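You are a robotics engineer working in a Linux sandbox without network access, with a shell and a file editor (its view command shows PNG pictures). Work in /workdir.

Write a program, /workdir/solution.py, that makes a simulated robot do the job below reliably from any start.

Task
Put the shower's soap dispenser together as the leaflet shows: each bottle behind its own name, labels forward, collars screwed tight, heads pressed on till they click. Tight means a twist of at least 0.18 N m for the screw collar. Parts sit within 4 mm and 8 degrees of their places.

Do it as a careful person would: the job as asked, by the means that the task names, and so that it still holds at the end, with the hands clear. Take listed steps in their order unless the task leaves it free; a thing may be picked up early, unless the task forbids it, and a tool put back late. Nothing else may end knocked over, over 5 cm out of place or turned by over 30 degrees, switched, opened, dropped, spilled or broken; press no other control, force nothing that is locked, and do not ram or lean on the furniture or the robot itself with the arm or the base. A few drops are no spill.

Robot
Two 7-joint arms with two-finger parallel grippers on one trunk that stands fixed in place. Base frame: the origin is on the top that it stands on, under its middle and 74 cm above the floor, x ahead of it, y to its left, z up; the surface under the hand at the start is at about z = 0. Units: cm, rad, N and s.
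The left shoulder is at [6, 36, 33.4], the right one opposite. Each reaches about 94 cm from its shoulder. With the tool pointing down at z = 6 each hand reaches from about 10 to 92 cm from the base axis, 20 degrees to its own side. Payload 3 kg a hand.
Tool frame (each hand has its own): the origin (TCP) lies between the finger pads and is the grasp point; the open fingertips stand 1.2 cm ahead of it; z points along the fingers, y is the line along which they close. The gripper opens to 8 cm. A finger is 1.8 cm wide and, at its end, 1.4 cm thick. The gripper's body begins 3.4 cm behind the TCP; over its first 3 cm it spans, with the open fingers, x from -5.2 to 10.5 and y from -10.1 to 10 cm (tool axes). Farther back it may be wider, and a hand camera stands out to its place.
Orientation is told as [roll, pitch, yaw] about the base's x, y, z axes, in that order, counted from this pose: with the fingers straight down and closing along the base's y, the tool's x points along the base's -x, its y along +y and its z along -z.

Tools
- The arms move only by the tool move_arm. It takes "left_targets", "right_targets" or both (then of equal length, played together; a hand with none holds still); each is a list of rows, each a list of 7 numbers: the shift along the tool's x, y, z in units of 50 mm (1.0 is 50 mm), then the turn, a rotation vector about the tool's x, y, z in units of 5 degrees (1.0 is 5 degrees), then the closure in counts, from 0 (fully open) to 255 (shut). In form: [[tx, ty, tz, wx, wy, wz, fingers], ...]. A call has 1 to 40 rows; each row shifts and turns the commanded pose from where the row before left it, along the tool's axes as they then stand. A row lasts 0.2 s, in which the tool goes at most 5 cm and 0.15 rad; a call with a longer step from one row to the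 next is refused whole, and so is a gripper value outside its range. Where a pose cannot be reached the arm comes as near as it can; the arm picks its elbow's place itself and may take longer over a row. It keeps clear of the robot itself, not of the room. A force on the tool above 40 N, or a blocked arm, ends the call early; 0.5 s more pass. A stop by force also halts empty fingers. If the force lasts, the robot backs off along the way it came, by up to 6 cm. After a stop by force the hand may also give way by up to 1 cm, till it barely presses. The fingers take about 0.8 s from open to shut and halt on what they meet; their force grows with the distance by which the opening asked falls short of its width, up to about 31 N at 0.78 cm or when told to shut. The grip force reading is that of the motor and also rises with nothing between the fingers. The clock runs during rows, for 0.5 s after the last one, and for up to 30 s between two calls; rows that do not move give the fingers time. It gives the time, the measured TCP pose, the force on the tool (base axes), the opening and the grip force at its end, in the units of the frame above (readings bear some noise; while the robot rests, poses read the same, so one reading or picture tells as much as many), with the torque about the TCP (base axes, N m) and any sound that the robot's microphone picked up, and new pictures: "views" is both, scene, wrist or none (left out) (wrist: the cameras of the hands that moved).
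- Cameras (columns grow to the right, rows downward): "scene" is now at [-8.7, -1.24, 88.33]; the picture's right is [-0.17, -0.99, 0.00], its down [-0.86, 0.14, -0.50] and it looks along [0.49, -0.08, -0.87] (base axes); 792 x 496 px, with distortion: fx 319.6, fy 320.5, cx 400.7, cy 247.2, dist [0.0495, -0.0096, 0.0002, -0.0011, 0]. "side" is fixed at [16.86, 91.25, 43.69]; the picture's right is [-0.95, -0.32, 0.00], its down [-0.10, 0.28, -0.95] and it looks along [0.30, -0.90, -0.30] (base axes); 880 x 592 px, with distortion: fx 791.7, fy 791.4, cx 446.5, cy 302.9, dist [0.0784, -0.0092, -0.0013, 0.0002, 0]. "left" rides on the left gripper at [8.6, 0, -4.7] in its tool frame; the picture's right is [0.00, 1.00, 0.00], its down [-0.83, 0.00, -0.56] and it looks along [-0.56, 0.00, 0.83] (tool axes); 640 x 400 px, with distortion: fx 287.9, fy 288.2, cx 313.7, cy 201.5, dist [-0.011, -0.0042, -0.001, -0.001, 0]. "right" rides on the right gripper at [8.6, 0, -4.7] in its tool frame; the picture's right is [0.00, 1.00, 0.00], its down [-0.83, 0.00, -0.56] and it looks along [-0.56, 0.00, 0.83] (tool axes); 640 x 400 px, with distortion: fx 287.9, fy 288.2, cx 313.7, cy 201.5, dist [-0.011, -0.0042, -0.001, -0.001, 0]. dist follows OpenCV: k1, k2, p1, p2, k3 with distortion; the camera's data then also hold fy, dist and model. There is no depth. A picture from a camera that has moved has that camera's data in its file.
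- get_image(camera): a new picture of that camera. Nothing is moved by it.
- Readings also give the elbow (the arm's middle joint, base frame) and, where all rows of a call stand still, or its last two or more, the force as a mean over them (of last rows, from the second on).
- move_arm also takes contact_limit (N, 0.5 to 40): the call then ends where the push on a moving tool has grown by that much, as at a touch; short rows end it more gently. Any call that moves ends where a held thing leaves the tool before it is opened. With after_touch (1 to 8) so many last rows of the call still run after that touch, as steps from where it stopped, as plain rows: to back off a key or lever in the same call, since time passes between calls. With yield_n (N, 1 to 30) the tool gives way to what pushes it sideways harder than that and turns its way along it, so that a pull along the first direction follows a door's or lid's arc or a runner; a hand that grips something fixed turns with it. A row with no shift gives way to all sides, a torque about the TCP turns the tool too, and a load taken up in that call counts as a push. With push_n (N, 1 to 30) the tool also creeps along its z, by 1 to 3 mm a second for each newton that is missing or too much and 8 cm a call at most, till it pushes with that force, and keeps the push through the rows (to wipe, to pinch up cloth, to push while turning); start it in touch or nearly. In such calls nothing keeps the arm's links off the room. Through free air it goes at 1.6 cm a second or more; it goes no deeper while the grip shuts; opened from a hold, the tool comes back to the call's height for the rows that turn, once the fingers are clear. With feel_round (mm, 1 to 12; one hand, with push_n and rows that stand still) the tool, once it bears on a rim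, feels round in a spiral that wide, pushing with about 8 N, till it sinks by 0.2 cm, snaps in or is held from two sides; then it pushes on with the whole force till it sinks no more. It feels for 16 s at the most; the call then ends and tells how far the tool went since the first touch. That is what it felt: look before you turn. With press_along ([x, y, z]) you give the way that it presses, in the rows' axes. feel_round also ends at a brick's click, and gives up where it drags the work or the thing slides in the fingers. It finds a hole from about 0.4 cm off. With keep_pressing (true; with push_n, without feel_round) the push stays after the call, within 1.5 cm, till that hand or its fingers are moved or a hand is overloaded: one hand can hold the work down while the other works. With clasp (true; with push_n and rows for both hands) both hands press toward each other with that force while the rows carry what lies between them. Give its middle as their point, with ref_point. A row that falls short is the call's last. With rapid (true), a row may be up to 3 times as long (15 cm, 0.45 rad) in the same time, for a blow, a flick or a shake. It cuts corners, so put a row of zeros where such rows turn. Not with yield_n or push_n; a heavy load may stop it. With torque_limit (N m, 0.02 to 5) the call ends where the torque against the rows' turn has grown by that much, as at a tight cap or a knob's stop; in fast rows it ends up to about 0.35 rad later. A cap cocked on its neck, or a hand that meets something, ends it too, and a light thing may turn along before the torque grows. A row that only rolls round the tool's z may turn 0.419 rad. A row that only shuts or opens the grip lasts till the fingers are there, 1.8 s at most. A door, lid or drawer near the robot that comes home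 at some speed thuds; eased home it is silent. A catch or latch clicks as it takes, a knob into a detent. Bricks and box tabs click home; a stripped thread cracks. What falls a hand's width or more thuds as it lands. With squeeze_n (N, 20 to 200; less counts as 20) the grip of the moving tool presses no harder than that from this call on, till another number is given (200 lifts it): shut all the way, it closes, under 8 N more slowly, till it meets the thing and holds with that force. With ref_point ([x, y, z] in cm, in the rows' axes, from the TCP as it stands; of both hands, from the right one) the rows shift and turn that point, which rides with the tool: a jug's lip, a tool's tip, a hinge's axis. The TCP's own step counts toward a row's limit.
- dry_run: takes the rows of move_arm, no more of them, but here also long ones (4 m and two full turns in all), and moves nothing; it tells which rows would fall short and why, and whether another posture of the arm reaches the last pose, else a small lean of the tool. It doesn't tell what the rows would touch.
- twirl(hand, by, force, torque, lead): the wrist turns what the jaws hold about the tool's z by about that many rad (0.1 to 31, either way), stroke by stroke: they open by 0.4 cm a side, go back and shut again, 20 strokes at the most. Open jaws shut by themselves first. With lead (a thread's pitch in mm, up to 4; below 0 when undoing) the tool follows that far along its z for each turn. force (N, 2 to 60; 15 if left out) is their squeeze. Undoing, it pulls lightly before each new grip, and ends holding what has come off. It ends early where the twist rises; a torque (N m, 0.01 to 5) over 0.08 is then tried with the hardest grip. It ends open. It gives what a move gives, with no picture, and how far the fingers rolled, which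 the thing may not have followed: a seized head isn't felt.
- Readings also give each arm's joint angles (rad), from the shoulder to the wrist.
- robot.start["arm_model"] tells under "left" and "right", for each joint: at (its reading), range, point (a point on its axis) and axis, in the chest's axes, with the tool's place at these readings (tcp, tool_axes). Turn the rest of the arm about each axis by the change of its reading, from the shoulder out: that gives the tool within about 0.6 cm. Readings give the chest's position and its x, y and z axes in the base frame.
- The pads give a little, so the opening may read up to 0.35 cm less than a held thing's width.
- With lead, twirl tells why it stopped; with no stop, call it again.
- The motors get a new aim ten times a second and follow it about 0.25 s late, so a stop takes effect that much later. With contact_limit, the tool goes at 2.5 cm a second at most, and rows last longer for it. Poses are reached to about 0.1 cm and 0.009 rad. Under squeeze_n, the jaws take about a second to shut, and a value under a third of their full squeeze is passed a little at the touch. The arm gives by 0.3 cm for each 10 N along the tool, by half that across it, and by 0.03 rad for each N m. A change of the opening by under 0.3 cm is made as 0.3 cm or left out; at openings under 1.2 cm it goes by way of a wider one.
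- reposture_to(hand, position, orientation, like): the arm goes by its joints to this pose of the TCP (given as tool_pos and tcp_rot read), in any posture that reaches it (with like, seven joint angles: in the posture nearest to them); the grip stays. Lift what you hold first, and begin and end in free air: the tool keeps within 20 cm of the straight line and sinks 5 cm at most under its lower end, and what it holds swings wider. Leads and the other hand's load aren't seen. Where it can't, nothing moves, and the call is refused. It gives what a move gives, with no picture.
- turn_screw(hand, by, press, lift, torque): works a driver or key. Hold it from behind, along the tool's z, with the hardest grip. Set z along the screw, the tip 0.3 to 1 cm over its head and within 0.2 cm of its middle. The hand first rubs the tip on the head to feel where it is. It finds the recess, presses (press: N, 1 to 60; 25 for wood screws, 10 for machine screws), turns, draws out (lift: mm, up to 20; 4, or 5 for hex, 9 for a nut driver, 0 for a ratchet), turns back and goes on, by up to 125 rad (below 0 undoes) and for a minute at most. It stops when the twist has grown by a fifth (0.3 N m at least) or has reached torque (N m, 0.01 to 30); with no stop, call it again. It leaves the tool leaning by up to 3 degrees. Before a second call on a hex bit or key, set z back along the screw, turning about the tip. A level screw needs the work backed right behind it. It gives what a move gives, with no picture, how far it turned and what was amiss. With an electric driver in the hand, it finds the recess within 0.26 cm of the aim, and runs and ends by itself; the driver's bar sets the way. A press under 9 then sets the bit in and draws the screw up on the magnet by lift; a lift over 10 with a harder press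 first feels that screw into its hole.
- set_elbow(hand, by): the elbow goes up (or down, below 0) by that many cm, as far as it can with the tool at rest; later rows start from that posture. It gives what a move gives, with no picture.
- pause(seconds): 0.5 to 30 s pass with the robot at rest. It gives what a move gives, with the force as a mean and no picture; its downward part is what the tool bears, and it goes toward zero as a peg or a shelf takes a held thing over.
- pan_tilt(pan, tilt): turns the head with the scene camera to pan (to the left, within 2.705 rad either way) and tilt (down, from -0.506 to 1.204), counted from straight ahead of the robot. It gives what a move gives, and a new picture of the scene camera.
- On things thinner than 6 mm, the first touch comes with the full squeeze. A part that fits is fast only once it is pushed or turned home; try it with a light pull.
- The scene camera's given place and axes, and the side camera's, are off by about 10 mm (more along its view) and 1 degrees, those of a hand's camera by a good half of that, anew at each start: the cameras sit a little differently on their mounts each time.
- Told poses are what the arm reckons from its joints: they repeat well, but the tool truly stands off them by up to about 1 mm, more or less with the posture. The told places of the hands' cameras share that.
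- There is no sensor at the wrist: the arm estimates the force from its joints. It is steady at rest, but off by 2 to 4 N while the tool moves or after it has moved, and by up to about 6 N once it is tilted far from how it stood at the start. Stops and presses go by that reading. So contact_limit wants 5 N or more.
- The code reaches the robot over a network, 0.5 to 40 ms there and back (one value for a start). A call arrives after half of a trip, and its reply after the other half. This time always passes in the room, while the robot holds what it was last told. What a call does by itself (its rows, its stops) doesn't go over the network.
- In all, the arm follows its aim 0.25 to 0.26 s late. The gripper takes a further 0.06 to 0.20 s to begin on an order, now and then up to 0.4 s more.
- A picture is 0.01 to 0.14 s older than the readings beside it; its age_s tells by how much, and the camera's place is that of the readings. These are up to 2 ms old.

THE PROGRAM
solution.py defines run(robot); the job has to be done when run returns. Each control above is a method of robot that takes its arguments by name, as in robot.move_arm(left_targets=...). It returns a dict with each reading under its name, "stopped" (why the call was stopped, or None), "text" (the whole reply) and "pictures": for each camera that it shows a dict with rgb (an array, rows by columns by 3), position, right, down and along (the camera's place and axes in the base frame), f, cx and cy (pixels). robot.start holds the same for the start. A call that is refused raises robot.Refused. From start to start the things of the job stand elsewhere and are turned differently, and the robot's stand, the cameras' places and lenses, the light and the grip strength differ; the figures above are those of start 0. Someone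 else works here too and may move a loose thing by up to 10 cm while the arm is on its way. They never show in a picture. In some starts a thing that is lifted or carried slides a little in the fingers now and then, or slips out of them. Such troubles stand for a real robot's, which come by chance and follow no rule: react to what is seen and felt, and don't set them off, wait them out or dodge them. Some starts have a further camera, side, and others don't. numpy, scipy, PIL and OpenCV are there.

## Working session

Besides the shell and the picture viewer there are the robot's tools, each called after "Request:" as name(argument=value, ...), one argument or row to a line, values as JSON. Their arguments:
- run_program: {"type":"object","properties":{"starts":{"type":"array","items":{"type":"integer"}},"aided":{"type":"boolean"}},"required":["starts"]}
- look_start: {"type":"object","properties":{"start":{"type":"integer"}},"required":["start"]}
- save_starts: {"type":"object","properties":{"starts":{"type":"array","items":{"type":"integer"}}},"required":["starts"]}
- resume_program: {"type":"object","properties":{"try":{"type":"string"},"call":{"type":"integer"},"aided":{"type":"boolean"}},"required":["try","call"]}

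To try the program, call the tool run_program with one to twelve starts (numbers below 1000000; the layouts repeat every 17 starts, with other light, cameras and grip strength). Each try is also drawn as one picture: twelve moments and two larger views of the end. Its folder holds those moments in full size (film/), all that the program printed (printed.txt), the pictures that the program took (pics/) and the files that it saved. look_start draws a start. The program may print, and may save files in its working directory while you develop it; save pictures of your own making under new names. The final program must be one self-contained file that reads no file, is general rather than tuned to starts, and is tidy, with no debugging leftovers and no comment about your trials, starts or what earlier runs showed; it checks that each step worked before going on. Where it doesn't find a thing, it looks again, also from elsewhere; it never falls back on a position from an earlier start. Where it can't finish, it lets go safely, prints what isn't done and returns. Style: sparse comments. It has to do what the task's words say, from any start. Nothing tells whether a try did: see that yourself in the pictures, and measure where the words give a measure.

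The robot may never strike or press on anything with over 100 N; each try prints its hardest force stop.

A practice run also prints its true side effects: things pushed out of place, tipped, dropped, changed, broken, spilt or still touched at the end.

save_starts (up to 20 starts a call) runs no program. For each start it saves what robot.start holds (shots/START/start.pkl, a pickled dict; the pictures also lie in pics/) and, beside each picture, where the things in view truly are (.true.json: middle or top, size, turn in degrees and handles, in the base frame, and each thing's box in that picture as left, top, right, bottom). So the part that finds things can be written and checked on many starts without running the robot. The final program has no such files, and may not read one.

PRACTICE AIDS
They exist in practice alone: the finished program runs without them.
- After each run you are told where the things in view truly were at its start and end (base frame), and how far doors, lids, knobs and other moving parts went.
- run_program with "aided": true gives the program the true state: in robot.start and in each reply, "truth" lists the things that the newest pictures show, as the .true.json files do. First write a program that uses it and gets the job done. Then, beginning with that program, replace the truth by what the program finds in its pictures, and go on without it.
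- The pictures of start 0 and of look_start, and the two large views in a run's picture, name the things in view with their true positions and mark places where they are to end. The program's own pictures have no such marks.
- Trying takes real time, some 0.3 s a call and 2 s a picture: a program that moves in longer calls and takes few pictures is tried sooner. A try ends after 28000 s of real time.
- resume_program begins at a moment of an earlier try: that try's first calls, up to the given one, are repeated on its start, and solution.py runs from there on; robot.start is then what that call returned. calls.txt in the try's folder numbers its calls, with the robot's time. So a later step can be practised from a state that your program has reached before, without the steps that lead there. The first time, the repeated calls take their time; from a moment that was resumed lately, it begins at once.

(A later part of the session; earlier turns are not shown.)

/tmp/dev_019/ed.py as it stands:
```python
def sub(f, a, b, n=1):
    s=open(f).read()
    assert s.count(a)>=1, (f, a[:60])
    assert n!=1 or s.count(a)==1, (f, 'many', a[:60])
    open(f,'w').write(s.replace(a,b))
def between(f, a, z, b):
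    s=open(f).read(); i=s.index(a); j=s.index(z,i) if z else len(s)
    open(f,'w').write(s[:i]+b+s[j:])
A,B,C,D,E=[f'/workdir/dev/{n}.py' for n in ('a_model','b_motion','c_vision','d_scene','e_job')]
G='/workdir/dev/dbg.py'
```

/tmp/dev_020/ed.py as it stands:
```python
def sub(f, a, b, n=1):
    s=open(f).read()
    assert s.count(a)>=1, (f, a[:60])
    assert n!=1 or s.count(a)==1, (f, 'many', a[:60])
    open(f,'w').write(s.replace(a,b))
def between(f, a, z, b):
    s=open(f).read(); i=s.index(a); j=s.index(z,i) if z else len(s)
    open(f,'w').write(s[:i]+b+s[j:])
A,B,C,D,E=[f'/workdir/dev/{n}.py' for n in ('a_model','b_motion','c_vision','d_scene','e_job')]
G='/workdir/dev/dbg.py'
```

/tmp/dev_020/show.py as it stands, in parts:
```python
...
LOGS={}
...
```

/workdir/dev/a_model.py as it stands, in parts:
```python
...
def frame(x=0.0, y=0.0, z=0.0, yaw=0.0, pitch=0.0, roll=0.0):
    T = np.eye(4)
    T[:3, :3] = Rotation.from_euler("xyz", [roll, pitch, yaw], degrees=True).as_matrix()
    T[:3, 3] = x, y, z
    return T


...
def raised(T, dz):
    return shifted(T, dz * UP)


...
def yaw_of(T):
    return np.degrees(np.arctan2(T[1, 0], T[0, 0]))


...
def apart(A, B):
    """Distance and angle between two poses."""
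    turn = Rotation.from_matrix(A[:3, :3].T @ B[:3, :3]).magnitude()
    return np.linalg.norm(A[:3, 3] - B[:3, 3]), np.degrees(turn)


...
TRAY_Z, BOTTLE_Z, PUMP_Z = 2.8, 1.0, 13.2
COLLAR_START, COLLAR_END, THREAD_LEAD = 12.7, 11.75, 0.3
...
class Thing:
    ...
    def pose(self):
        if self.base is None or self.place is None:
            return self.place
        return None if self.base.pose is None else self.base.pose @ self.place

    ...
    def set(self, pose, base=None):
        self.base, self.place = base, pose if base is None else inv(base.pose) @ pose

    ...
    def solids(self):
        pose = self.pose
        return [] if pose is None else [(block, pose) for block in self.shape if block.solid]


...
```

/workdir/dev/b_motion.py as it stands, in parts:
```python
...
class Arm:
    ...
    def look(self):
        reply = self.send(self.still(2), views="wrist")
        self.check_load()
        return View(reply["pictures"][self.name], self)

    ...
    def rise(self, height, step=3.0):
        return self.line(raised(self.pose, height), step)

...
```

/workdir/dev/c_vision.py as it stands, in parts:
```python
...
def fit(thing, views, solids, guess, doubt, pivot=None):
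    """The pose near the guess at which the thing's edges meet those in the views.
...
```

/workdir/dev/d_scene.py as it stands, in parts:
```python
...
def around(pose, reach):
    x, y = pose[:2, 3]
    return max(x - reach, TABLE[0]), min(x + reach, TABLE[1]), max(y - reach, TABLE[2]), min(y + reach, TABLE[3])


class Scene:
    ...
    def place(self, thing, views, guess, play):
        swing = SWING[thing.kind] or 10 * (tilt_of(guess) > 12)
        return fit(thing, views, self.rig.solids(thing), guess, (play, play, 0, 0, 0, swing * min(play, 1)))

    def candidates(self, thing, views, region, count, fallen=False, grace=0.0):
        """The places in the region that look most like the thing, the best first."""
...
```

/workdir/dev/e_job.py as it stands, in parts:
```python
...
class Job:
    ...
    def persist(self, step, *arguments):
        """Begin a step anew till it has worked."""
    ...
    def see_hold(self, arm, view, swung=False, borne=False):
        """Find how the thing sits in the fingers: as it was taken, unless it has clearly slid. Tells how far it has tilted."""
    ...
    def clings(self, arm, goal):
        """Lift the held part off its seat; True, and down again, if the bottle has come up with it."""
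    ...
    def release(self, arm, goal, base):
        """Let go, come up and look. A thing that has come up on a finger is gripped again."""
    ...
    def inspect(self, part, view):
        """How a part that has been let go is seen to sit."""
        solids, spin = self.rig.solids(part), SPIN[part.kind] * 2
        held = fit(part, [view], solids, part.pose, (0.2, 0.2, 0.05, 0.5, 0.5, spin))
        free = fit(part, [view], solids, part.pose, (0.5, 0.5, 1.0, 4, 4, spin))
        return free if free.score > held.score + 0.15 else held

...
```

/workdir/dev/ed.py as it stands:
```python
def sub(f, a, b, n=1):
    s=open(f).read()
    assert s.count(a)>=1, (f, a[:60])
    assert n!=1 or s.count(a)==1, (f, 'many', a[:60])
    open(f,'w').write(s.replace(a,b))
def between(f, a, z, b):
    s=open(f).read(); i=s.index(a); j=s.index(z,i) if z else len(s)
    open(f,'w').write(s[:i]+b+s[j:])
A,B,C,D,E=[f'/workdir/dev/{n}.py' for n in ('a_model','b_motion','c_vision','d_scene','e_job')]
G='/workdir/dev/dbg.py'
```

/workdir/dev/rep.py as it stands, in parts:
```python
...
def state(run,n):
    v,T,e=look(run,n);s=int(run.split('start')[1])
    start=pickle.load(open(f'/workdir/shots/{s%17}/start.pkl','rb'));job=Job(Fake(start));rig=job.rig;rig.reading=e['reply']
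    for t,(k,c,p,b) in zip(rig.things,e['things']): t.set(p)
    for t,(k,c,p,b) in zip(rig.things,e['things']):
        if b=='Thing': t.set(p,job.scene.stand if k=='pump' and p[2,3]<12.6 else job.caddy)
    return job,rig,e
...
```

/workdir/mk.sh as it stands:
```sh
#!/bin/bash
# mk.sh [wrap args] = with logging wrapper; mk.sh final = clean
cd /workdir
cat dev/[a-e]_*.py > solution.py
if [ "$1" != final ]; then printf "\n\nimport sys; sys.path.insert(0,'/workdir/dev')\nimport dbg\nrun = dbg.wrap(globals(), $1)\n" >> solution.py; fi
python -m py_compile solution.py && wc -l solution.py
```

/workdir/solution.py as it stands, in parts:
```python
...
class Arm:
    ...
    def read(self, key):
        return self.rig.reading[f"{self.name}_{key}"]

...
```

```bash
cd /workdir; sed -n 363,440p runs/046_start86/log.txt | grep -v "turned\|see_part" | cut -c1-230
```

```text
[1259.6 c604] > search 3 views ['caddy'][('dispenser caddy', [58.0, 5.6, 1.8], 179.0, 0)]
[1264.9 c606] > search 1 views ['caddy'][('dispenser caddy', [58.0, 5.6, 1.8], 179.0, 0)]
[1264.9 c606]   FOUND caddy centre [57.9  5.6  0. ] tilt 0
[1264.9 c606] > examine caddy [57.9  5.6  0. ] tilt 0
[1279.7 c612] > search 3 views ['caddy'][('dispenser caddy', [58.0, 5.6, 1.8], 179.0, 0)]
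[1284.8 c614] > search 2 views ['caddy'][('dispenser caddy', [58.0, 5.6, 1.8], 179.0, 0)]
[1289.8 c616] > search 2 views ['caddy'][('dispenser caddy', [58.0, 5.6, 1.8], 179.0, 0)]
[1298.0 c619] > search 2 views ['caddy'][('dispenser caddy', [58.0, 5.6, 1.8], 179.0, 0)]
[1302.4 c621] > search 2 views ['caddy'][('dispenser caddy', [58.0, 5.6, 1.8], 179.0, 0)]
[1306.2 c623] > search 2 views ['caddy'][('dispenser caddy', [58.0, 5.6, 1.8], 179.0, 0)]
[1310.6 c625] > search 2 views ['caddy'][('dispenser caddy', [58.0, 5.6, 1.8], 179.0, 0)]
[1315.6 c627] > search 2 views ['caddy'][('dispenser caddy', [58.0, 5.6, 1.8], 179.0, 0)]
[1323.3 c630] > search 2 views ['caddy'][('dispenser caddy', [58.0, 5.6, 1.8], 179.0, 0)]
[1330.0 c632] > search 2 views ['caddy'][('dispenser caddy', [58.0, 5.6, 1.8], 179.0, 0)]
[1336.5 c636] > search 2 views ['caddy'][('dispenser caddy', [58.0, 5.6, 1.8], 179.0, 0)]
[1343.2 c638] > search 2 views ['caddy'][('dispenser caddy', [58.0, 5.6, 1.8], 179.0, 0)]
[1350.2 c641] > search 2 views ['caddy'][('dispenser caddy', [58.0, 5.6, 1.8], 179.0, 0)]
[1350.2 c641]   FOUND caddy centre [58.9 30.5  0. ] tilt 0
[1350.2 c641] > examine caddy [58.9 30.5  0. ] tilt 0
[1361.8 c647] > search 3 views ['caddy'][('dispenser caddy', [58.0, 5.6, 1.8], 179.0, 0)]
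[1365.0 c649] > search 2 views ['caddy'][('dispenser caddy', [58.0, 5.6, 1.8], 179.0, 0)]
[1372.4 c651] > search 2 views ['caddy'][('dispenser caddy', [58.0, 5.6, 1.8], 179.0, 0)]
[1376.0 c653] > search 2 views ['caddy'][('dispenser caddy', [58.0, 5.6, 1.8], 179.0, 0)]
[1383.3 c656]    move_arm right stopped:  row 3 (right hand): the held thing left the tool heard: thud [33.02, -0.27, 8.99] [1.6, 2.0, 0.6] 0.0
[1383.3 c656] > lose head [32.7 -0.8  6.3]
[1384.5 c657] PRINT the head has slipped out of the right hand
[1389.9 c662] > search 1 views ['head'][('pump head', [58.1, 4.2, 17.5], 179.0, 0), ('pump head', [65.9, 4.0, 17.4], 179.0, 0), ('pump head', [43.9, 5.7, 0.8], 50.0, 92)]
[1389.9 c662]   FOUND head centre [43.1  4.5  1.1] tilt 90
[1389.9 c662] > examine head [42.2  5.   1.1] tilt 90
[1407.1 c672] > search 3 views ['head'][('pump head', [58.1, 4.2, 17.5], 179.0, 0), ('pump head', [65.9, 4.0, 17.4], 179.0, 0), ('pump head', [43.9, 5.7, 0.8], 50.0, 92)]
[1407.1 c672]   FOUND head centre [43.1  4.5  1.1] tilt 90
[1407.1 c672] > shove head [42.1  5.   1.1]
[1430.1 c678]    move_arm right stopped:  row 10 (right hand): TOUCH heard: None [42.74, 4.65, 3.62] [3.6, -0.1, -0.3] 0.0
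[1437.1 c679]   OFF right [2.2  0.33] [37.1 10.3  3.6] [ 1.175  0.618 -0.187  2.166 -0.482  0.326  1.74 ]
[1438.8 c681] > lose head [38.3  9.   1.1]
[1438.8 c681] PRINT no hand could take the head from where it was
[1438.8 c681] > examine head [38.3  9.   1.1] tilt 90
[1454.0 c690] > search 3 views ['head'][('pump head', [58.1, 4.2, 17.5], 179.0, 0), ('pump head', [65.9, 4.0, 17.4], 179.0, 0), ('pump head', [44.4, 5.6, 0.8], 54.0, 92)]
[1454.0 c690]   FOUND head centre [43.6  4.3  1.1] tilt 90
[1454.0 c690] > shove head [42.7  4.8  1.1]
[1488.4 c701]    move_arm left stopped:  row 9 (left hand): TOUCH heard: None [43.19, 3.85, 3.55] [-0.2, 0.0, -1.2] 0.0
[1495.3 c702]   OFF left [2.04 0.58] [36.3 -0.2  3.6] [ 0.756  0.531  0.206  2.279 -1.037  0.744 -0.485]
[1497.0 c704] > lose head [38.   2.1  1.1]
[1497.0 c704] PRINT no hand could take the head from where it was
[1497.0 c704] > examine head [38.   2.1  1.1] tilt 90
[1516.6 c718] > search 3 views ['head'][('pump head', [58.1, 4.2, 17.5], 179.0, 0), ('pump head', [65.9, 4.0, 17.4], 179.0, 0), ('pump head', [44.5, 5.8, 0.8], 52.0, 92)]
[1516.6 c718]   FOUND head centre [43.8  4.4  1.1] tilt 90
[1516.6 c718] > shove head [42.9  4.9  1.1]
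[1550.0 c728]    move_arm right stopped:  row 9 (right hand): TOUCH heard: None [43.28, 5.08, 3.68] [1.3, -0.7, 0.7] 0.0
[1557.0 c729]   OFF right [2.23 0.46] [36.4  1.1  3.7] [ 1.189  0.611 -0.098  2.171 -0.944  0.904 -0.45 ]
[1558.7 c731] > lose head [38.2  2.4  1.1]
[1558.7 c731] PRINT no hand could take the head from where it was
[1558.7 c731] > examine head [38.2  2.4  1.1] tilt 90
[1577.2 c744] > search 3 views ['head'][('pump head', [58.1, 4.2, 17.5], 179.0, 0), ('pump head', [65.9, 4.0, 17.4], 179.0, 0), ('pump head', [41.3, 5.5, 1.1], -37.0, 0)]
[1577.2 c744]   FOUND head centre [42.1  6.7  0. ] tilt 0
[1577.2 c744] > take head left cost 8.1 at [42.1  6.7  0. ] lean 15 tilt 0 rel -15 w 2.15 direct True
[1598.0 c752]     v182 follow head s1.00 n69 moved 0.15/0.4 err 0.05 -0.05 0.00 yaw 0.1 tilt 0/0.0
[1605.7 c756]     v183 follow head s0.90 n98 moved 0.05/0.5 err 0.10 -0.02 0.00 yaw -0.4 tilt 0/0.0
[1610.6 c760] > put 1
[1626.6 c769]   lowered head z 17.11 short 0.18 F [-2.1, -0.4, 2.8]
[1627.6 c770]   push z 16.99 F [-1.9, -0.7, 6.1]
[1628.5 c771]   push z 16.98 F [-1.8, -1.0, 9.4]
[1629.5 c772]   push z 16.87 F [-3.1, 0.1, 13.7]
[1630.4 c773]   push z 16.81 F [-4.2, 0.5, 17.4]
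[1631.4 c774]   push z 16.55 F [-3.3, 0.6, 16.8]
[1632.3 c775]    move_arm left stopped: None heard: snap [50.23, 2.77, 18.12] [-3.9, 0.9, 18.7] 2.13
```

```bash
cd /workdir/dev && cat rep.py | head -40; python - <<'E'
from ed import *
sub(D,'''        return fit(thing, views, self.rig.solids(thing), guess, (play, play, 0, 0, 0, swing * min(play, 1)))
''','''        known, thing.place = thing.place, guess  # what rides on it would be there, too
        solids, thing.place = self.rig.solids(thing), known
        return fit(thing, views, solids, guess, (play, play, 0, 0, 0, swing * min(play, 1)))
''')
E
```

```text
"""rebuild a Job at a logged look"""
from show import *
np.set_printoptions(precision=2,suppress=True,linewidth=170)
def state(run,n):
    v,T,e=look(run,n);s=int(run.split('start')[1])
    start=pickle.load(open(f'/workdir/shots/{s%17}/start.pkl','rb'));job=Job(Fake(start));rig=job.rig;rig.reading=e['reply']
    for t,(k,c,p,b) in zip(rig.things,e['things']): t.set(p)
    for t,(k,c,p,b) in zip(rig.things,e['things']):
        if b=='Thing': t.set(p,job.scene.stand if k=='pump' and p[2,3]<12.6 else job.caddy)
    return job,rig,e
def topmap(rig,th,box=(20,65,-25,20),S=10,extra=()):
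    im=np.full(((box[1]-box[0])*S,(box[3]-box[2])*S,3),255,np.uint8)
    for t,sol in [(t,t.solids()) for t in rig.things]+[(None,extra)]:
        for b,T in sol:
            p=carry(T,b.corners);h=cv2.convexHull(np.c_[(box[3]-p[:,1])*S,(box[1]-p[:,0])*S].astype(np.int32))
            cv2.polylines(im,[h],True,(0,0,255) if t is th else (0,160,0) if t is None else (255-int(p[:,2].max()*13).__and__(255),80,0),1)
    return im
```

```bash
cd /workdir/dev && cat > t83.py <<'E'
from rep import *
run='046_start86'
job,rig,e=state(run,133);sc=job.scene
for t in rig.things:
    if t.kind=='head' and t.pose[2,3]>18: t.set(frame(20,0,0))
true=sc.caddy.pose.copy();print(true[:3,3],yaw_of(true))
L=LOGS[run];print([(i,x['call']) for i,x in enumerate(L) if 595<x['call']<650])
for ns in ([143,144,145],[146],[147,148,149]):
    views=[look(run,n)[0] for n in ns];sc.caddy.set(None);sc.caddy.haunts=[]
    c=sc.candidates(sc.caddy,views,around(true,12),3,True,0.3)
    print(ns,[(f.pose[:3,3].round(1),round(yaw_of(f.pose)),round(f.score,2),f.seen) for f in c[:5]])
E
python t83.py
```

```text
[58.07  5.51  0.  ] 178.85841700297613
[(141, 596), (142, 597), (143, 600), (144, 602), (145, 604), (146, 606), (147, 608), (148, 610), (149, 612), (150, 614), (151, 616), (152, 619), (153, 621), (154, 623), (155, 625), (156, 627), (157, 630), (158, 632), (159, 636), (160, 638), (161, 641), (162, 643), (163, 645), (164, 647), (165, 649)]
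[143, 144, 145] [(array([58. ,  5.5,  0. ]), 179, np.float64(0.85), 480), (array([58. ,  5.6,  0. ]), 179, np.float64(0.49), 1269), (array([65.5,  5.4,  0. ]), 178, np.float64(0.45), 533), (array([58.2, 10.8,  0. ]), 178, np.float64(0.3), 542), (array([65.5,  5.4,  0.1]), 179, np.float64(0.27), 1164)]
[146] [(array([58. ,  5.5,  0. ]), 179, np.float64(0.8), 141), (array([57.9,  5.5, -0. ]), 179, np.float64(0.52), 436), (array([58.1, 11.9,  0. ]), -1, np.float64(0.55), 109), (array([57.2, 13.4,  3.4]), -1, np.float64(0.41), 448), (array([57.3, 13.4,  3.6]), -1, np.float64(0.37), 157)]
[147, 148, 149] [(array([58. ,  5.5,  0. ]), 179, np.float64(0.86), 546), (array([58. ,  5.5,  0. ]), 179, np.float64(0.48), 1240), (array([51.1,  5.7,  0. ]), 179, np.float64(0.4), 627), (array([51.1,  5.6,  0. ]), 179, np.float64(0.26), 1318)]
```

```bash
cd /workdir; cat dev/x1.py; grep -nE "^ *(347|348|349|350|402|403|404)\b" runs/046_start66/calls.txt | cut -c1-160; cat > dev/x2.py <<'E'
arm=rig.arms[0];col=min(sc.collars,key=lambda c:apart(c.pose,arm.pose)[0])
col.set(col.pose,arm);arm.load,arm.load_width,self.taken_as=col,3.3,col.place;arm.closure=255
b=min(sc.bottles.values(),key=lambda c:apart(c.pose,arm.pose)[0]);goal=raised(b.pose,COLLAR_START-BOTTLE_Z)
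log('h',col.pose[2,3]);self.see_hold(arm,arm.look(),borne=True);log('h',col.pose[2,3])
arm.rise(0.8,1.0)
c=self.clings(arm,goal);log('CLINGS',c)
if c:
    v=self.release(arm,goal,sc.caddy);f=self.inspect(col,v);log(f.score,f.pose[:3,3]);self.persist(self.screw,col)
E
./mk.sh "resume=('046_start66',96,open('/workdir/dev/x2.py').read())"
```

```text
rng=np.random.default_rng(1)
th,plan=self.planner.plan(sc.heads,sc.caddy.pose@frame(*WELLS[0],HEAD_END));self.take(th,plan);arm=plan.arm
def tru(p):
    T={t['name'].split()[-1]:t for t in rig.reading.get('truth',[]) if np.hypot(t['centre'][0]-p[0],t['centre'][1]-p[1])<2.5 and 'caddy' not in t['name']}
    return T
def rel(T): return round((T['collar']['yaw']-T['bottle']['yaw'])%360) if 'collar' in T and 'bottle' in T else -1
for k in range(3):
    seat=frame(*WELLS[k],HEAD_END);pump=min(sc.pumps,key=lambda p:abs(p.place[0,3]-WELLS[k][0]))
    goal=self.bring(arm,[(seat,0.0)],sc.caddy,pump);p=goal[:2,3];ref=rel(tru(p));log('PRINT well',k,'ref',ref)
    for n,off in enumerate(np.repeat([0,.1,.15,.2,.25,.3,.35,.45],4)):
        arm.line(raised(goal,5.0)@inv(th.place),2.0);v=arm.look();self.see_part(pump,v);goal=shifted(goal,(pump.pose-goal)[:3,3]*[1,1,0])
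        a=rng.uniform(0,360);there=shifted(goal,off*frame(yaw=a)[:3,0])
        arm.line(raised(there,1.8)@inv(th.place),2.0)
        g=raised(there,HEAD_START-HEAD_END)
        arm.lower(th.pose[2,3]-g[2,3]+0.065,0.2);F=arm.read('contact_force');z=th.pose[2,3]
        arm.look();T=tru(p);r=rel(T)
        log(f"PRINT off {off} dir {a:.0f} z {z:.2f} F {F} rel {r}",*[f"{n[:2]} {t['centre']} {t['yaw']:.0f}/{t['tilt']}" for n,t in T.items() if n in('bottle','collar')])
        arm.rise(1.5,1.0)
        if abs((r-ref+180)%360-180)>8 and r>=0: break
    arm.rise(5)
347:347 600.4 s move_arm
348:348 601.5 s move_arm
349:349 604.1 s move_arm
350:350 606.0 s move_arm
402:402 662.8 s move_arm
403:403 663.7 s move_arm
404:404 664.5 s move_arm
1836 solution.py
```

Request:
resume_program(
  try="046_start66",
  call=403,
  aided=true,
)

```text
start 66: the program ran to its end; ended at 864 s after 27 calls; force stops 0; side effects: none; picture: runs/047_start66/film.png
truly, at the start (base frame, cm): dispenser caddy middle [30.6, 11.7, 1.8], turned 110.0 degrees; drip tray middle [14.7, 10.9, 1.1], turned -84.0 degrees; green dispenser bottle middle [23.0, 45.1, 6.1], turned 46.0 degrees; dip pump middle [43.3, -8.7, 8.8], turned -106.0 degrees; orange dispenser bottle middle [26.5, 31.5, 6.1], turned -105.0 degrees; dip pump middle [41.6, -14.5, 8.8], turned -106.0 degrees; blue dispenser bottle middle [37.5, 33.5, 6.1], turned 116.0 degrees; dip pump middle [40.0, -20.2, 8.8], turned -106.0 degrees; screw collar middle [29.5, -12.5, 1.0], turned 95.0 degrees; pump head middle [24.3, -5.1, 1.1], turned -87.0 degrees; screw collar middle [30.4, -19.2, 1.0], turned 67.0 degrees; pump head middle [4.6, -11.3, 1.1], turned -86.0 degrees; screw collar middle [27.2, -24.8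, 1.0], turned 90.0 degrees; pump head middle [8.5, -22.1, 1.1], turned -119.0 degrees; leaflet middle [58.8, 26.4, 13.3], turned -94.0 degrees; pump stand middle [41.6, -14.5, 6.1], turned -106.0 degrees
truly, at the end (base frame, cm): dispenser caddy middle [30.6, 11.7, 1.8], turned 110.0 degrees; drip tray middle [33.8, 12.8, 3.9], turned 110.0 degrees; green dispenser bottle middle [30.6, 3.4, 7.1], turned 112.0 degrees; dip pump middle [25.4, 18.1, 9.8], turned -98.0 degrees; orange dispenser bottle middle [28.0, 10.7, 7.1], turned 110.0 degrees; dip pump middle [28.1, 10.8, 9.8], turned -70.0 degrees; blue dispenser bottle middle [25.3, 18.0, 7.1], turned 110.0 degrees; dip pump middle [30.7, 3.4, 9.8], turned -101.0 degrees; screw collar middle [30.6, 3.4, 12.7], turned 88.0 degrees; pump head middle [24.3, -5.1, 1.1], turned -87.0 degrees; screw collar middle [30.4, -19.2, 1.0], turned 67.0 degrees; pump head middle [4.6, -11.3, 1.1], turned -86.0 degrees; screw collar middle [27.2, -24.8, 1.0], turned 90.0 degrees; pump head middle [8.5, -22.1, 1.1], turned -119.0 degrees
```

```bash
cd /workdir; cut -c1-200 runs/047_start66/log.txt | head -50
```

```text
[ 663.7 c0] WALL 73.25
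[ 663.7 c0] h 13.209895047727665
[ 664.8 c1]     v0 turned collar s0.97 n85 moved 0.33/0.0 err -0.03 0.09 0.21 yaw 0.2 tilt 2/0.6
[ 664.8 c1] h 12.908706463602245
[ 667.5 c4]     v1 <genexpr> green bottle s0.65 n86 moved 0.13/0.2 err 0.11 -0.10 -0.11 yaw 0.1 tilt 1/0.2
[ 667.5 c4]     v1 <genexpr> green bottle s0.33 n87 moved 0.08/0.3 err 0.09 -0.08 -2.20 yaw 0.1 tilt 1/0.3
[ 670.8 c5]    move_arm left stopped:  row 13 (left hand): TOUCH heard: None [30.69, 3.58, 14.96] [1.1, -0.4, 1.0] 3.26
[ 670.8 c5]   lowered collar z 12.90 short 0.26 F [1.1, -0.4, 1.0]
[ 670.8 c5] CLINGS True
[ 670.8 c5] > release tcp z 14.96 over seat 0.20 tilt 0 floor 12.7
[ 673.6 c8]     v2 <genexpr> collar s1.00 n55 moved 0.18/0.0 err 0.15 0.01 -0.02 yaw 0.0 tilt 0/0.0
[ 673.6 c8]     v2 <genexpr> collar s0.11 n118 moved 0.25/0.0 err 0.15 0.61 6.22 yaw 0.2 tilt 0/0.2
[ 673.6 c8]     v2 inspect collar s0.99 n64 moved 0.14/0.0 err 0.13 0.04 0.00 yaw 0.0 tilt 0/0.0
[ 673.6 c8]     v2 inspect collar s0.99 n63 moved 0.15/0.6 err 0.13 0.04 -0.00 yaw 0.0 tilt 0/0.6
[ 673.6 c8] 0.9871992694620451 [30.72517896  3.34386925 12.7048652 ]
[ 673.6 c8] > screw 
[ 679.8 c13]     v3 follow caddy s0.74 n182 moved 0.06/0.0 err 0.02 0.07 0.00 yaw -0.0 tilt 0/0.0
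[ 679.8 c13]     v3 see_part collar s0.91 n62 moved 0.10/0.0 err 0.08 0.01 0.00 yaw -0.0 tilt 0/0.0
[ 681.8 c15]     v4 follow caddy s0.89 n155 moved 0.03/0.0 err -0.01 0.05 0.00 yaw -0.1 tilt 0/0.0
[ 681.8 c15]     v4 see_part collar s0.86 n71 moved 0.02/0.0 err 0.05 -0.02 0.00 yaw -0.1 tilt 0/0.0
[ 749.0 c18]   TEXT twirl fingers rolled: 18.326 / strokes: 7 [[0.691, -0.042, 0.234, 2.704, 0.058, 0.475, -3.33]]
[ 749.0 c18]    twirl left stopped: None heard: None [30.68, 3.48, 14.35] [1.0, -1.2, -0.3] 5.12
[ 776.8 c19]   TEXT twirl fingers rolled: 3.002 / strokes: 3 [[0.579, -0.042, 0.347, 2.705, 0.056, 0.468, -1.091]]
[ 776.8 c19]    twirl left stopped: None heard: None [30.74, 3.43, 14.31] [-0.7, -1.7, -1.3] 5.15
[ 798.1 c20]   TEXT twirl fingers rolled: 3.002 / strokes: 3 [[0.639, -0.038, 0.286, 2.704, 0.044, 0.468, -3.323]]
[ 798.1 c20]    twirl left stopped: None heard: None [30.76, 3.42, 14.26] [1.3, -0.6, -1.7] 5.15
[ 826.4 c21]   TEXT twirl fingers rolled: 3.002 / strokes: 3 [[0.552, -0.04, 0.374, 2.71, 0.065, 0.459, -1.105]]
[ 826.4 c21]    twirl left stopped: None heard: None [30.68, 3.51, 14.16] [1.4, -2.4, -1.8] 5.15
[ 855.8 c22]   TEXT twirl fingers rolled: 2.234 / strokes: 4 / stopped: the twist at the wrist rose to the torque asked for [[0.557, -0.037, 0.37, 2.704, 0.063, 0.468, -1.581]]
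[ 855.8 c22]    twirl left stopped: the twist at the wrist rose to the torque asked for heard: None [30.67, 3.48, 14.11] [0.7, -2.0, -0.4] 5.15
[ 857.6 c24]     v5 inspect collar s0.90 n63 moved 0.10/0.0 err -0.00 -0.04 -0.05 yaw -0.1 tilt 0/0.0
[ 857.6 c24]     v5 inspect collar s0.90 n63 moved 0.11/0.3 err 0.01 -0.03 -0.01 yaw -0.1 tilt 0/0.3
[ 857.6 c24] RESUME DONE
[ 863.8 c27] cpu 2
```

```bash
cd /workdir; ./mk.sh final; cp solution.py v/final_048.py; awk '{ if (length($0)>m) m=length($0) } END {print m}' solution.py; awk 'length($0)>130' solution.py | wc -l; python - <<'E'
import ast,re
src=open('/workdir/solution.py').read();t=ast.parse(src)
names=set()
for n in ast.walk(t):
    if isinstance(n,(ast.FunctionDef,ast.ClassDef)): names.add(n.name)
    if isinstance(n,ast.Name) and isinstance(n.ctx,ast.Store): names.add(n.id)
    if isinstance(n,ast.Attribute) and isinstance(n.ctx,ast.Store): names.add(n.attr)
    if isinstance(n,ast.alias): names.add((n.asname or n.name).split('.')[0])
    if isinstance(n,ast.arg): names.add(n.arg)
print([x for x in names if len(re.findall(r'\b'+x+r'\b',src))<2])
E
grep -nE "open\(|truth|pickle|dbg|print\(" solution.py; grep -c "#" solution.py
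```

```text
1831 solution.py
134
2
[]
668:                    print(trouble)
1423:                print(trouble)
1633:            print(trouble)
1818:                    print(trouble)
1830:        print(f"Not done: {job.task}; {trouble}")
19
```

Request:
run_program(
  starts=[101,102,103,104,105,106],
)

```text
start 101: the program ran to its end; ended at 1051 s after 501 calls; force stops 0; side effects: none; picture: runs/048_start101/film.png
truly, at the start (base frame, cm): dispenser caddy middle [38.4, 0.9, 1.8], turned 83.0 degrees; drip tray middle [24.6, -3.9, 1.1], turned -104.0 degrees; green dispenser bottle middle [41.8, 31.8, 6.1], turned -110.0 degrees; dip pump middle [53.4, -20.7, 8.8], turned -88.0 degrees; orange dispenser bottle middle [24.6, 12.4, 6.1], turned -133.0 degrees; dip pump middle [53.6, -26.7, 8.8], turned -88.0 degrees; blue dispenser bottle middle [37.2, 21.3, 6.1], turned -162.0 degrees; dip pump middle [53.8, -32.7, 8.8], turned -88.0 degrees; screw collar middle [40.4, -17.4, 1.0], turned 96.0 degrees; pump head middle [27.5, -18.1, 1.1], turned -105.0 degrees; screw collar middle [34.1, -19.0, 1.0], turned 100.0 degrees; pump head middle [29.6, -26.4, 1.1], turned -136.0 degrees; screw collar middle [42.8, -23.2, 1.0], turned 67.0 degrees; pump head middle [13.2, -24.7, 1.1], turned -65.0 degrees; leaflet middle [66.7, 30.4, 13.3], turned -92.0 degrees; pump stand middle [53.6, -26.7, 6.1], turned -88.0 degrees
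truly, at the end (base frame, cm): dispenser caddy middle [38.4, 0.9, 1.8], turned 83.0 degrees; drip tray middle [41.8, 0.4, 3.9], turned 83.0 degrees; green dispenser bottle middle [34.7, -6.5, 7.1], turned 83.0 degrees; dip pump middle [36.6, 9.0, 9.8], turned -56.0 degrees; orange dispenser bottle middle [35.7, 1.3, 7.1], turned 83.0 degrees; dip pump middle [35.7, 1.2, 9.8], turned -57.0 degrees; blue dispenser bottle middle [36.5, 9.0, 7.1], turned 83.0 degrees; dip pump middle [34.7, -6.6, 9.8], turned -52.0 degrees; screw collar middle [34.7, -6.5, 12.7], turned 99.0 degrees; pump head middle [36.2, -6.8, 17.5], turned 81.0 degrees; screw collar middle [36.5, 9.0, 12.7], turned 89.0 degrees; pump head middle [37.2, 1.0, 17.4], turned 82.0 degrees; screw collar middle [35.7, 1.3, 12.7], turned 71.0 degrees; pump head middle [38.1, 8.8, 17.4], turned 82.0 degrees

start 102: the program ran to its end; ended at 1074 s after 508 calls; force stops 0; side effects: none; picture: runs/048_start102/film.png
truly, at the start (base frame, cm): dispenser caddy middle [42.0, -4.3, 1.8], turned -81.0 degrees; drip tray middle [23.5, -9.1, 1.1], turned -56.0 degrees; green dispenser bottle middle [40.4, 29.0, 6.1], turned 90.0 degrees; dip pump middle [54.7, -25.4, 8.8], turned -110.0 degrees; orange dispenser bottle middle [30.8, 24.3, 6.1], turned -74.0 degrees; dip pump middle [52.6, -31.0, 8.8], turned -110.0 degrees; blue dispenser bottle middle [46.9, 15.7, 6.1], turned -105.0 degrees; dip pump middle [50.5, -36.6, 8.8], turned -110.0 degrees; screw collar middle [35.5, -23.5, 1.0], turned 98.0 degrees; pump head middle [23.3, -24.6, 1.1], turned -113.0 degrees; screw collar middle [35.1, -29.9, 1.0], turned 73.0 degrees; pump head middle [34.6, -36.5, 1.1], turned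 -100.0 degrees; screw collar middle [41.5, -40.3, 1.0], turned 88.0 degrees; pump head middle [25.3, -38.2, 1.1], turned -62.0 degrees; pump stand middle [52.6, -31.0, 6.1], turned -110.0 degrees; leaflet middle [68.0, 25.6, 13.3], turned -88.0 degrees
truly, at the end (base frame, cm): dispenser caddy middle [42.0, -4.3, 1.8], turned -81.0 degrees; drip tray middle [38.6, -4.7, 3.9], turned 99.0 degrees; green dispenser bottle middle [43.6, 3.8, 7.1], turned -81.0 degrees; dip pump middle [46.1, -11.6, 9.8], turned -92.0 degrees; orange dispenser bottle middle [44.8, -3.8, 7.1], turned -81.0 degrees; dip pump middle [44.8, -3.8, 9.8], turned -81.0 degrees; blue dispenser bottle middle [46.0, -11.6, 7.1], turned -82.0 degrees; dip pump middle [43.7, 3.8, 9.8], turned -67.0 degrees; screw collar middle [43.6, 3.8, 12.7], turned 116.0 degrees; pump head middle [42.2, 3.5, 17.4], turned -82.0 degrees; screw collar middle [44.8, -3.8, 12.7], turned 107.0 degrees; pump head middle [43.3, -4.0, 17.5], turned -81.0 degrees; screw collar middle [46.0, -11.6, 12.7], turned -177.0 degrees; pump head middle [44.6, -11.8, 17.5], turned -81.0 degrees
the head is not where it was

start 103: the program ran to its end; ended at 1053 s after 503 calls; force stops 0; side effects: none; picture: runs/048_start103/film.png
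truly, at the start (base frame, cm): dispenser caddy middle [58.0, 5.6, 1.8], turned 179.0 degrees; drip tray middle [15.8, 4.4, 1.1], turned 80.0 degrees; green dispenser bottle middle [26.1, 30.4, 6.1], turned -93.0 degrees; dip pump middle [48.1, -14.0, 8.8], turned -62.0 degrees; orange dispenser bottle middle [37.2, 37.5, 6.1], turned -14.0 degrees; dip pump middle [50.9, -19.3, 8.8], turned -62.0 degrees; blue dispenser bottle middle [36.8, 22.7, 6.1], turned 96.0 degrees; dip pump middle [53.7, -24.7, 8.8], turned -62.0 degrees; screw collar middle [26.9, 2.0, 1.0], turned 118.0 degrees; pump head middle [31.4, -4.2, 1.1], turned -114.0 degrees; screw collar middle [37.9, -12.4, 1.0], turned 99.0 degrees; pump head middle [27.6, -10.4, 1.1], turned -71.0 degrees; screw collar middle [34.6, -22.7, 1.0], turned 60.0 degrees; pump head middle [15.5, -11.3, 1.1], turned -123.0 degrees; leaflet middle [62.1, 39.5, 13.3], turned -91.0 degrees; pump stand middle [50.9, -19.3, 6.1], turned -62.0 degrees
truly, at the end (base frame, cm): dispenser caddy middle [58.0, 5.6, 1.8], turned 179.0 degrees; drip tray middle [58.2, 8.9, 3.9], turned 179.0 degrees; green dispenser bottle middle [65.8, 2.6, 7.1], turned 179.0 degrees; dip pump middle [50.3, 2.9, 9.8], turned -49.0 degrees; orange dispenser bottle middle [58.0, 2.8, 7.1], turned 179.0 degrees; dip pump middle [58.0, 2.7, 9.8], turned -46.0 degrees; blue dispenser bottle middle [50.2, 2.9, 7.1], turned 179.0 degrees; dip pump middle [65.8, 2.6, 9.8], turned -45.0 degrees; screw collar middle [58.0, 2.8, 12.7], turned 126.0 degrees; pump head middle [58.0, 4.2, 17.5], turned 178.0 degrees; screw collar middle [65.8, 2.6, 12.7], turned 126.0 degrees; pump head middle [65.9, 4.1, 17.5], turned 178.0 degrees; screw collar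 middle [50.2, 2.9, 12.7], turned 80.0 degrees; pump head middle [50.3, 4.4, 17.5], turned 178.0 degrees

start 104: the program ran to its end; ended at 1172 s after 539 calls; force stops 0; side effects: none; picture: runs/048_start104/film.png
truly, at the start (base frame, cm): dispenser caddy middle [46.0, -17.8, 1.8], turned 177.0 degrees; drip tray middle [19.0, -18.7, 1.1], turned 26.0 degrees; green dispenser bottle middle [44.7, 18.5, 6.1], turned -61.0 degrees; dip pump middle [46.0, -40.3, 8.8], turned -81.0 degrees; orange dispenser bottle middle [27.0, -3.0, 6.1], turned 32.0 degrees; dip pump middle [46.9, -46.2, 8.8], turned -81.0 degrees; blue dispenser bottle middle [31.5, 11.8, 6.1], turned 172.0 degrees; dip pump middle [47.9, -52.1, 8.8], turned -81.0 degrees; screw collar middle [33.1, -32.2, 1.0], turned 90.0 degrees; pump head middle [22.9, -33.6, 1.1], turned -64.0 degrees; screw collar middle [39.0, -31.6, 1.0], turned 75.0 degrees; pump head middle [25.9, -41.4, 1.1], turned 91.0 degrees; screw collar middle [34.0, -49.9, 1.0], turned 81.0 degrees; pump head middle [33.5, -43.5, 1.1], turned -72.0 degrees; leaflet middle [62.8, 15.9, 13.3], turned -100.0 degrees; pump stand middle [46.9, -46.2, 6.1], turned -81.0 degrees
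truly, at the end (base frame, cm): dispenser caddy middle [46.0, -17.8, 1.8], turned 177.0 degrees; drip tray middle [46.1, -14.4, 3.9], turned -3.0 degrees; green dispenser bottle middle [53.6, -21.0, 7.1], turned 177.0 degrees; dip pump middle [38.1, -20.2, 9.8], turned -49.0 degrees; orange dispenser bottle middle [45.8, -20.6, 7.1], turned 178.0 degrees; dip pump middle [45.8, -20.6, 9.8], turned -45.0 degrees; blue dispenser bottle middle [38.1, -20.1, 7.1], turned 177.0 degrees; dip pump middle [53.7, -21.1, 9.8], turned -49.0 degrees; screw collar middle [53.6, -21.0, 12.7], turned 114.0 degrees; pump head middle [53.7, -19.6, 17.5], turned 177.0 degrees; screw collar middle [45.8, -20.6, 12.7], turned 99.0 degrees; pump head middle [45.9, -19.1, 17.5], turned 176.0 degrees; screw collar middle [38.1, -20.1, 12.7], turned -179.0 degrees; pump head middle [38.2, -18.7, 17.4], turned 176.0 degrees
the head has tilted in the fingers
the head has been put down, to be taken anew

start 105: the program ran to its end; ended at 1057 s after 511 calls; force stops 0; side effects: none; picture: runs/048_start105/film.png
truly, at the start (base frame, cm): dispenser caddy middle [44.6, 0.2, 1.8], turned -9.0 degrees; drip tray middle [15.7, 8.3, 1.1], turned -133.0 degrees; green dispenser bottle middle [38.8, 35.8, 6.1], turned -146.0 degrees; dip pump middle [41.1, -13.8, 8.8], turned -90.0 degrees; orange dispenser bottle middle [31.1, 25.2, 6.1], turned -65.0 degrees; dip pump middle [41.1, -19.8, 8.8], turned -90.0 degrees; blue dispenser bottle middle [42.4, 23.7, 6.1], turned -84.0 degrees; dip pump middle [41.1, -25.8, 8.8], turned -90.0 degrees; screw collar middle [26.8, -3.7, 1.0], turned 87.0 degrees; pump head middle [16.8, -4.8, 1.1], turned -70.0 degrees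; screw collar middle [27.0, -11.4, 1.0], turned 87.0 degrees; pump head middle [13.5, -13.5, 1.1], turned -105.0 degrees; screw collar middle [28.8, -24.9, 1.0], turned 61.0 degrees; pump head middle [11.7, -18.2, 1.1], turned -87.0 degrees; pump stand middle [41.1, -19.8, 6.1], turned -90.0 degrees; leaflet middle [60.3, 35.9, 13.3], turned -82.0 degrees
truly, at the end (base frame, cm): dispenser caddy middle [44.6, 0.2, 1.8], turned -9.0 degrees; drip tray middle [44.2, -3.2, 3.9], turned 171.0 degrees; green dispenser bottle middle [37.4, 4.1, 7.1], turned -8.0 degrees; dip pump middle [52.8, 1.7, 9.8], turned -71.0 degrees; orange dispenser bottle middle [45.0, 3.0, 7.1], turned -9.0 degrees; dip pump middle [45.0, 3.0, 9.8], turned -74.0 degrees; blue dispenser bottle middle [52.8, 1.7, 7.1], turned -9.0 degrees; dip pump middle [37.4, 4.2, 9.8], turned -68.0 degrees; screw collar middle [37.4, 4.1, 12.7], turned 104.0 degrees; pump head middle [37.2, 2.7, 17.5], turned -9.0 degrees; screw collar middle [45.0, 3.0, 12.7], turned 56.0 degrees; pump head middle [44.8, 1.6, 17.5], turned -7.0 degrees; screw collar middle [52.8, 1.7, 12.7], turned 102.0 degrees; pump head middle [52.6, 0.2, 17.5], turned -9.0 degrees

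start 106: the program ran to its end; ended at 1043 s after 505 calls; force stops 0; side effects: none; picture: runs/048_start106/film.png
truly, at the start (base frame, cm): dispenser caddy middle [39.5, -15.0, 1.8], turned -90.0 degrees; drip tray middle [25.7, -17.1, 1.1], turned 86.0 degrees; green dispenser bottle middle [44.6, 14.6, 6.1], turned 123.0 degrees; dip pump middle [50.2, -35.8, 8.8], turned -95.0 degrees; orange dispenser bottle middle [36.4, 14.7, 6.1], turned -99.0 degrees; dip pump middle [49.7, -41.8, 8.8], turned -95.0 degrees; blue dispenser bottle middle [31.9, 5.4, 6.1], turned -58.0 degrees; dip pump middle [49.2, -47.8, 8.8], turned -95.0 degrees; screw collar middle [32.8, -31.9, 1.0], turned -3.0 degrees; pump head middle [21.5, -31.6, 1.1], turned -119.0 degrees; screw collar middle [40.7, -37.2, 1.0], turned 98.0 degrees; pump head middle [26.5, -37.4, 1.1], turned -73.0 degrees; screw collar middle [38.5, -44.1, 1.0], turned 94.0 degrees; pump head middle [26.7, -47.0, 1.1], turned -93.0 degrees; leaflet middle [64.4, 1.1, 13.3], turned -100.0 degrees; pump stand middle [49.7, -41.8, 6.1], turned -95.0 degrees
truly, at the end (base frame, cm): dispenser caddy middle [39.5, -15.0, 1.8], turned -90.0 degrees; drip tray middle [36.1, -14.9, 3.9], turned 90.0 degrees; green dispenser bottle middle [42.3, -7.2, 7.1], turned -89.0 degrees; dip pump middle [42.4, -22.9, 9.8], turned -74.0 degrees; orange dispenser bottle middle [42.3, -15.0, 7.1], turned -90.0 degrees; dip pump middle [42.2, -15.0, 9.8], turned -56.0 degrees; blue dispenser bottle middle [42.3, -22.9, 7.1], turned -90.0 degrees; dip pump middle [42.4, -7.2, 9.8], turned -42.0 degrees; screw collar middle [42.3, -7.2, 12.7], turned -111.0 degrees; pump head middle [40.9,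 -22.9, 17.4], turned -90.0 degrees; screw collar middle [42.3, -15.0, 12.7], turned 123.0 degrees; pump head middle [40.8, -15.0, 17.5], turned -90.0 degrees; screw collar middle [42.3, -22.9, 12.7], turned 121.0 degrees; pump head middle [40.9, -7.2, 17.5], turned -90.0 degrees
the collar does not go into its place
the head is not where it was
```

View /workdir/runs/048_start102/film.png

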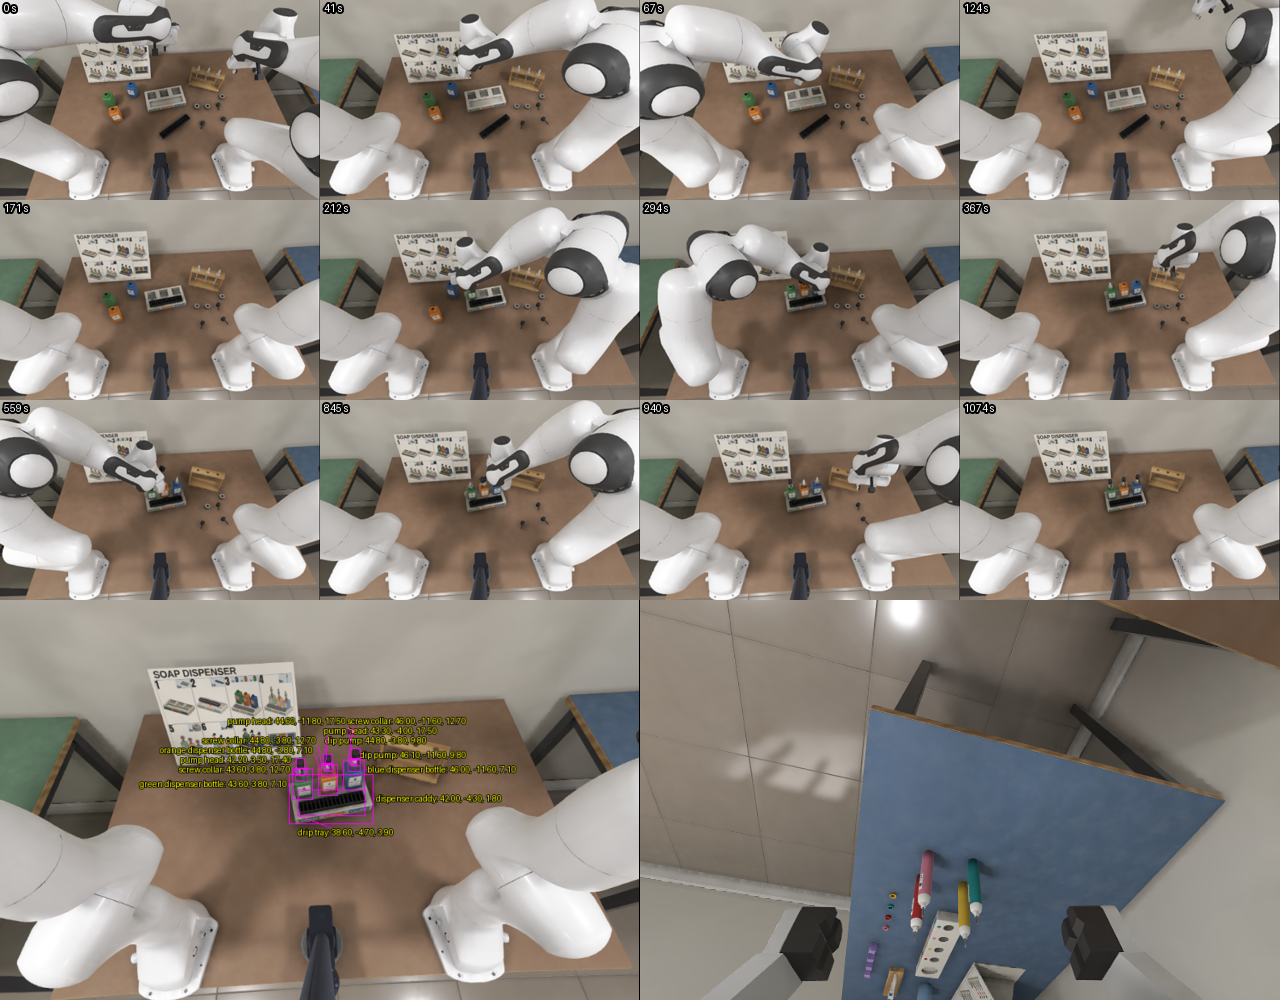

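```bash
cd /workdir; ls runs/048_start102 runs/048_start102/film | head -40; awk 'length($0)>128 {print NR": "length($0)}' solution.py; head -5 runs/048_start102/calls.txt
```

```text
runs/048_start102:
calls.txt
film
film.png
pics
printed.txt
solution.py

runs/048_start102/film:
00_0s.png
01_41s.png
02_67s.png
03_124s.png
04_171s.png
05_212s.png
06_294s.png
07_367s.png
08_559s.png
09_845s.png
10_940s.png
11_1074s.png
572: 134
1085: 129
1544: 130
1664: 131
1 1.2 s move_arm
2 2.0 s move_arm
3 5.2 s reposture_to
4 6.9 s reposture_to
5 7.8 s move_arm
```

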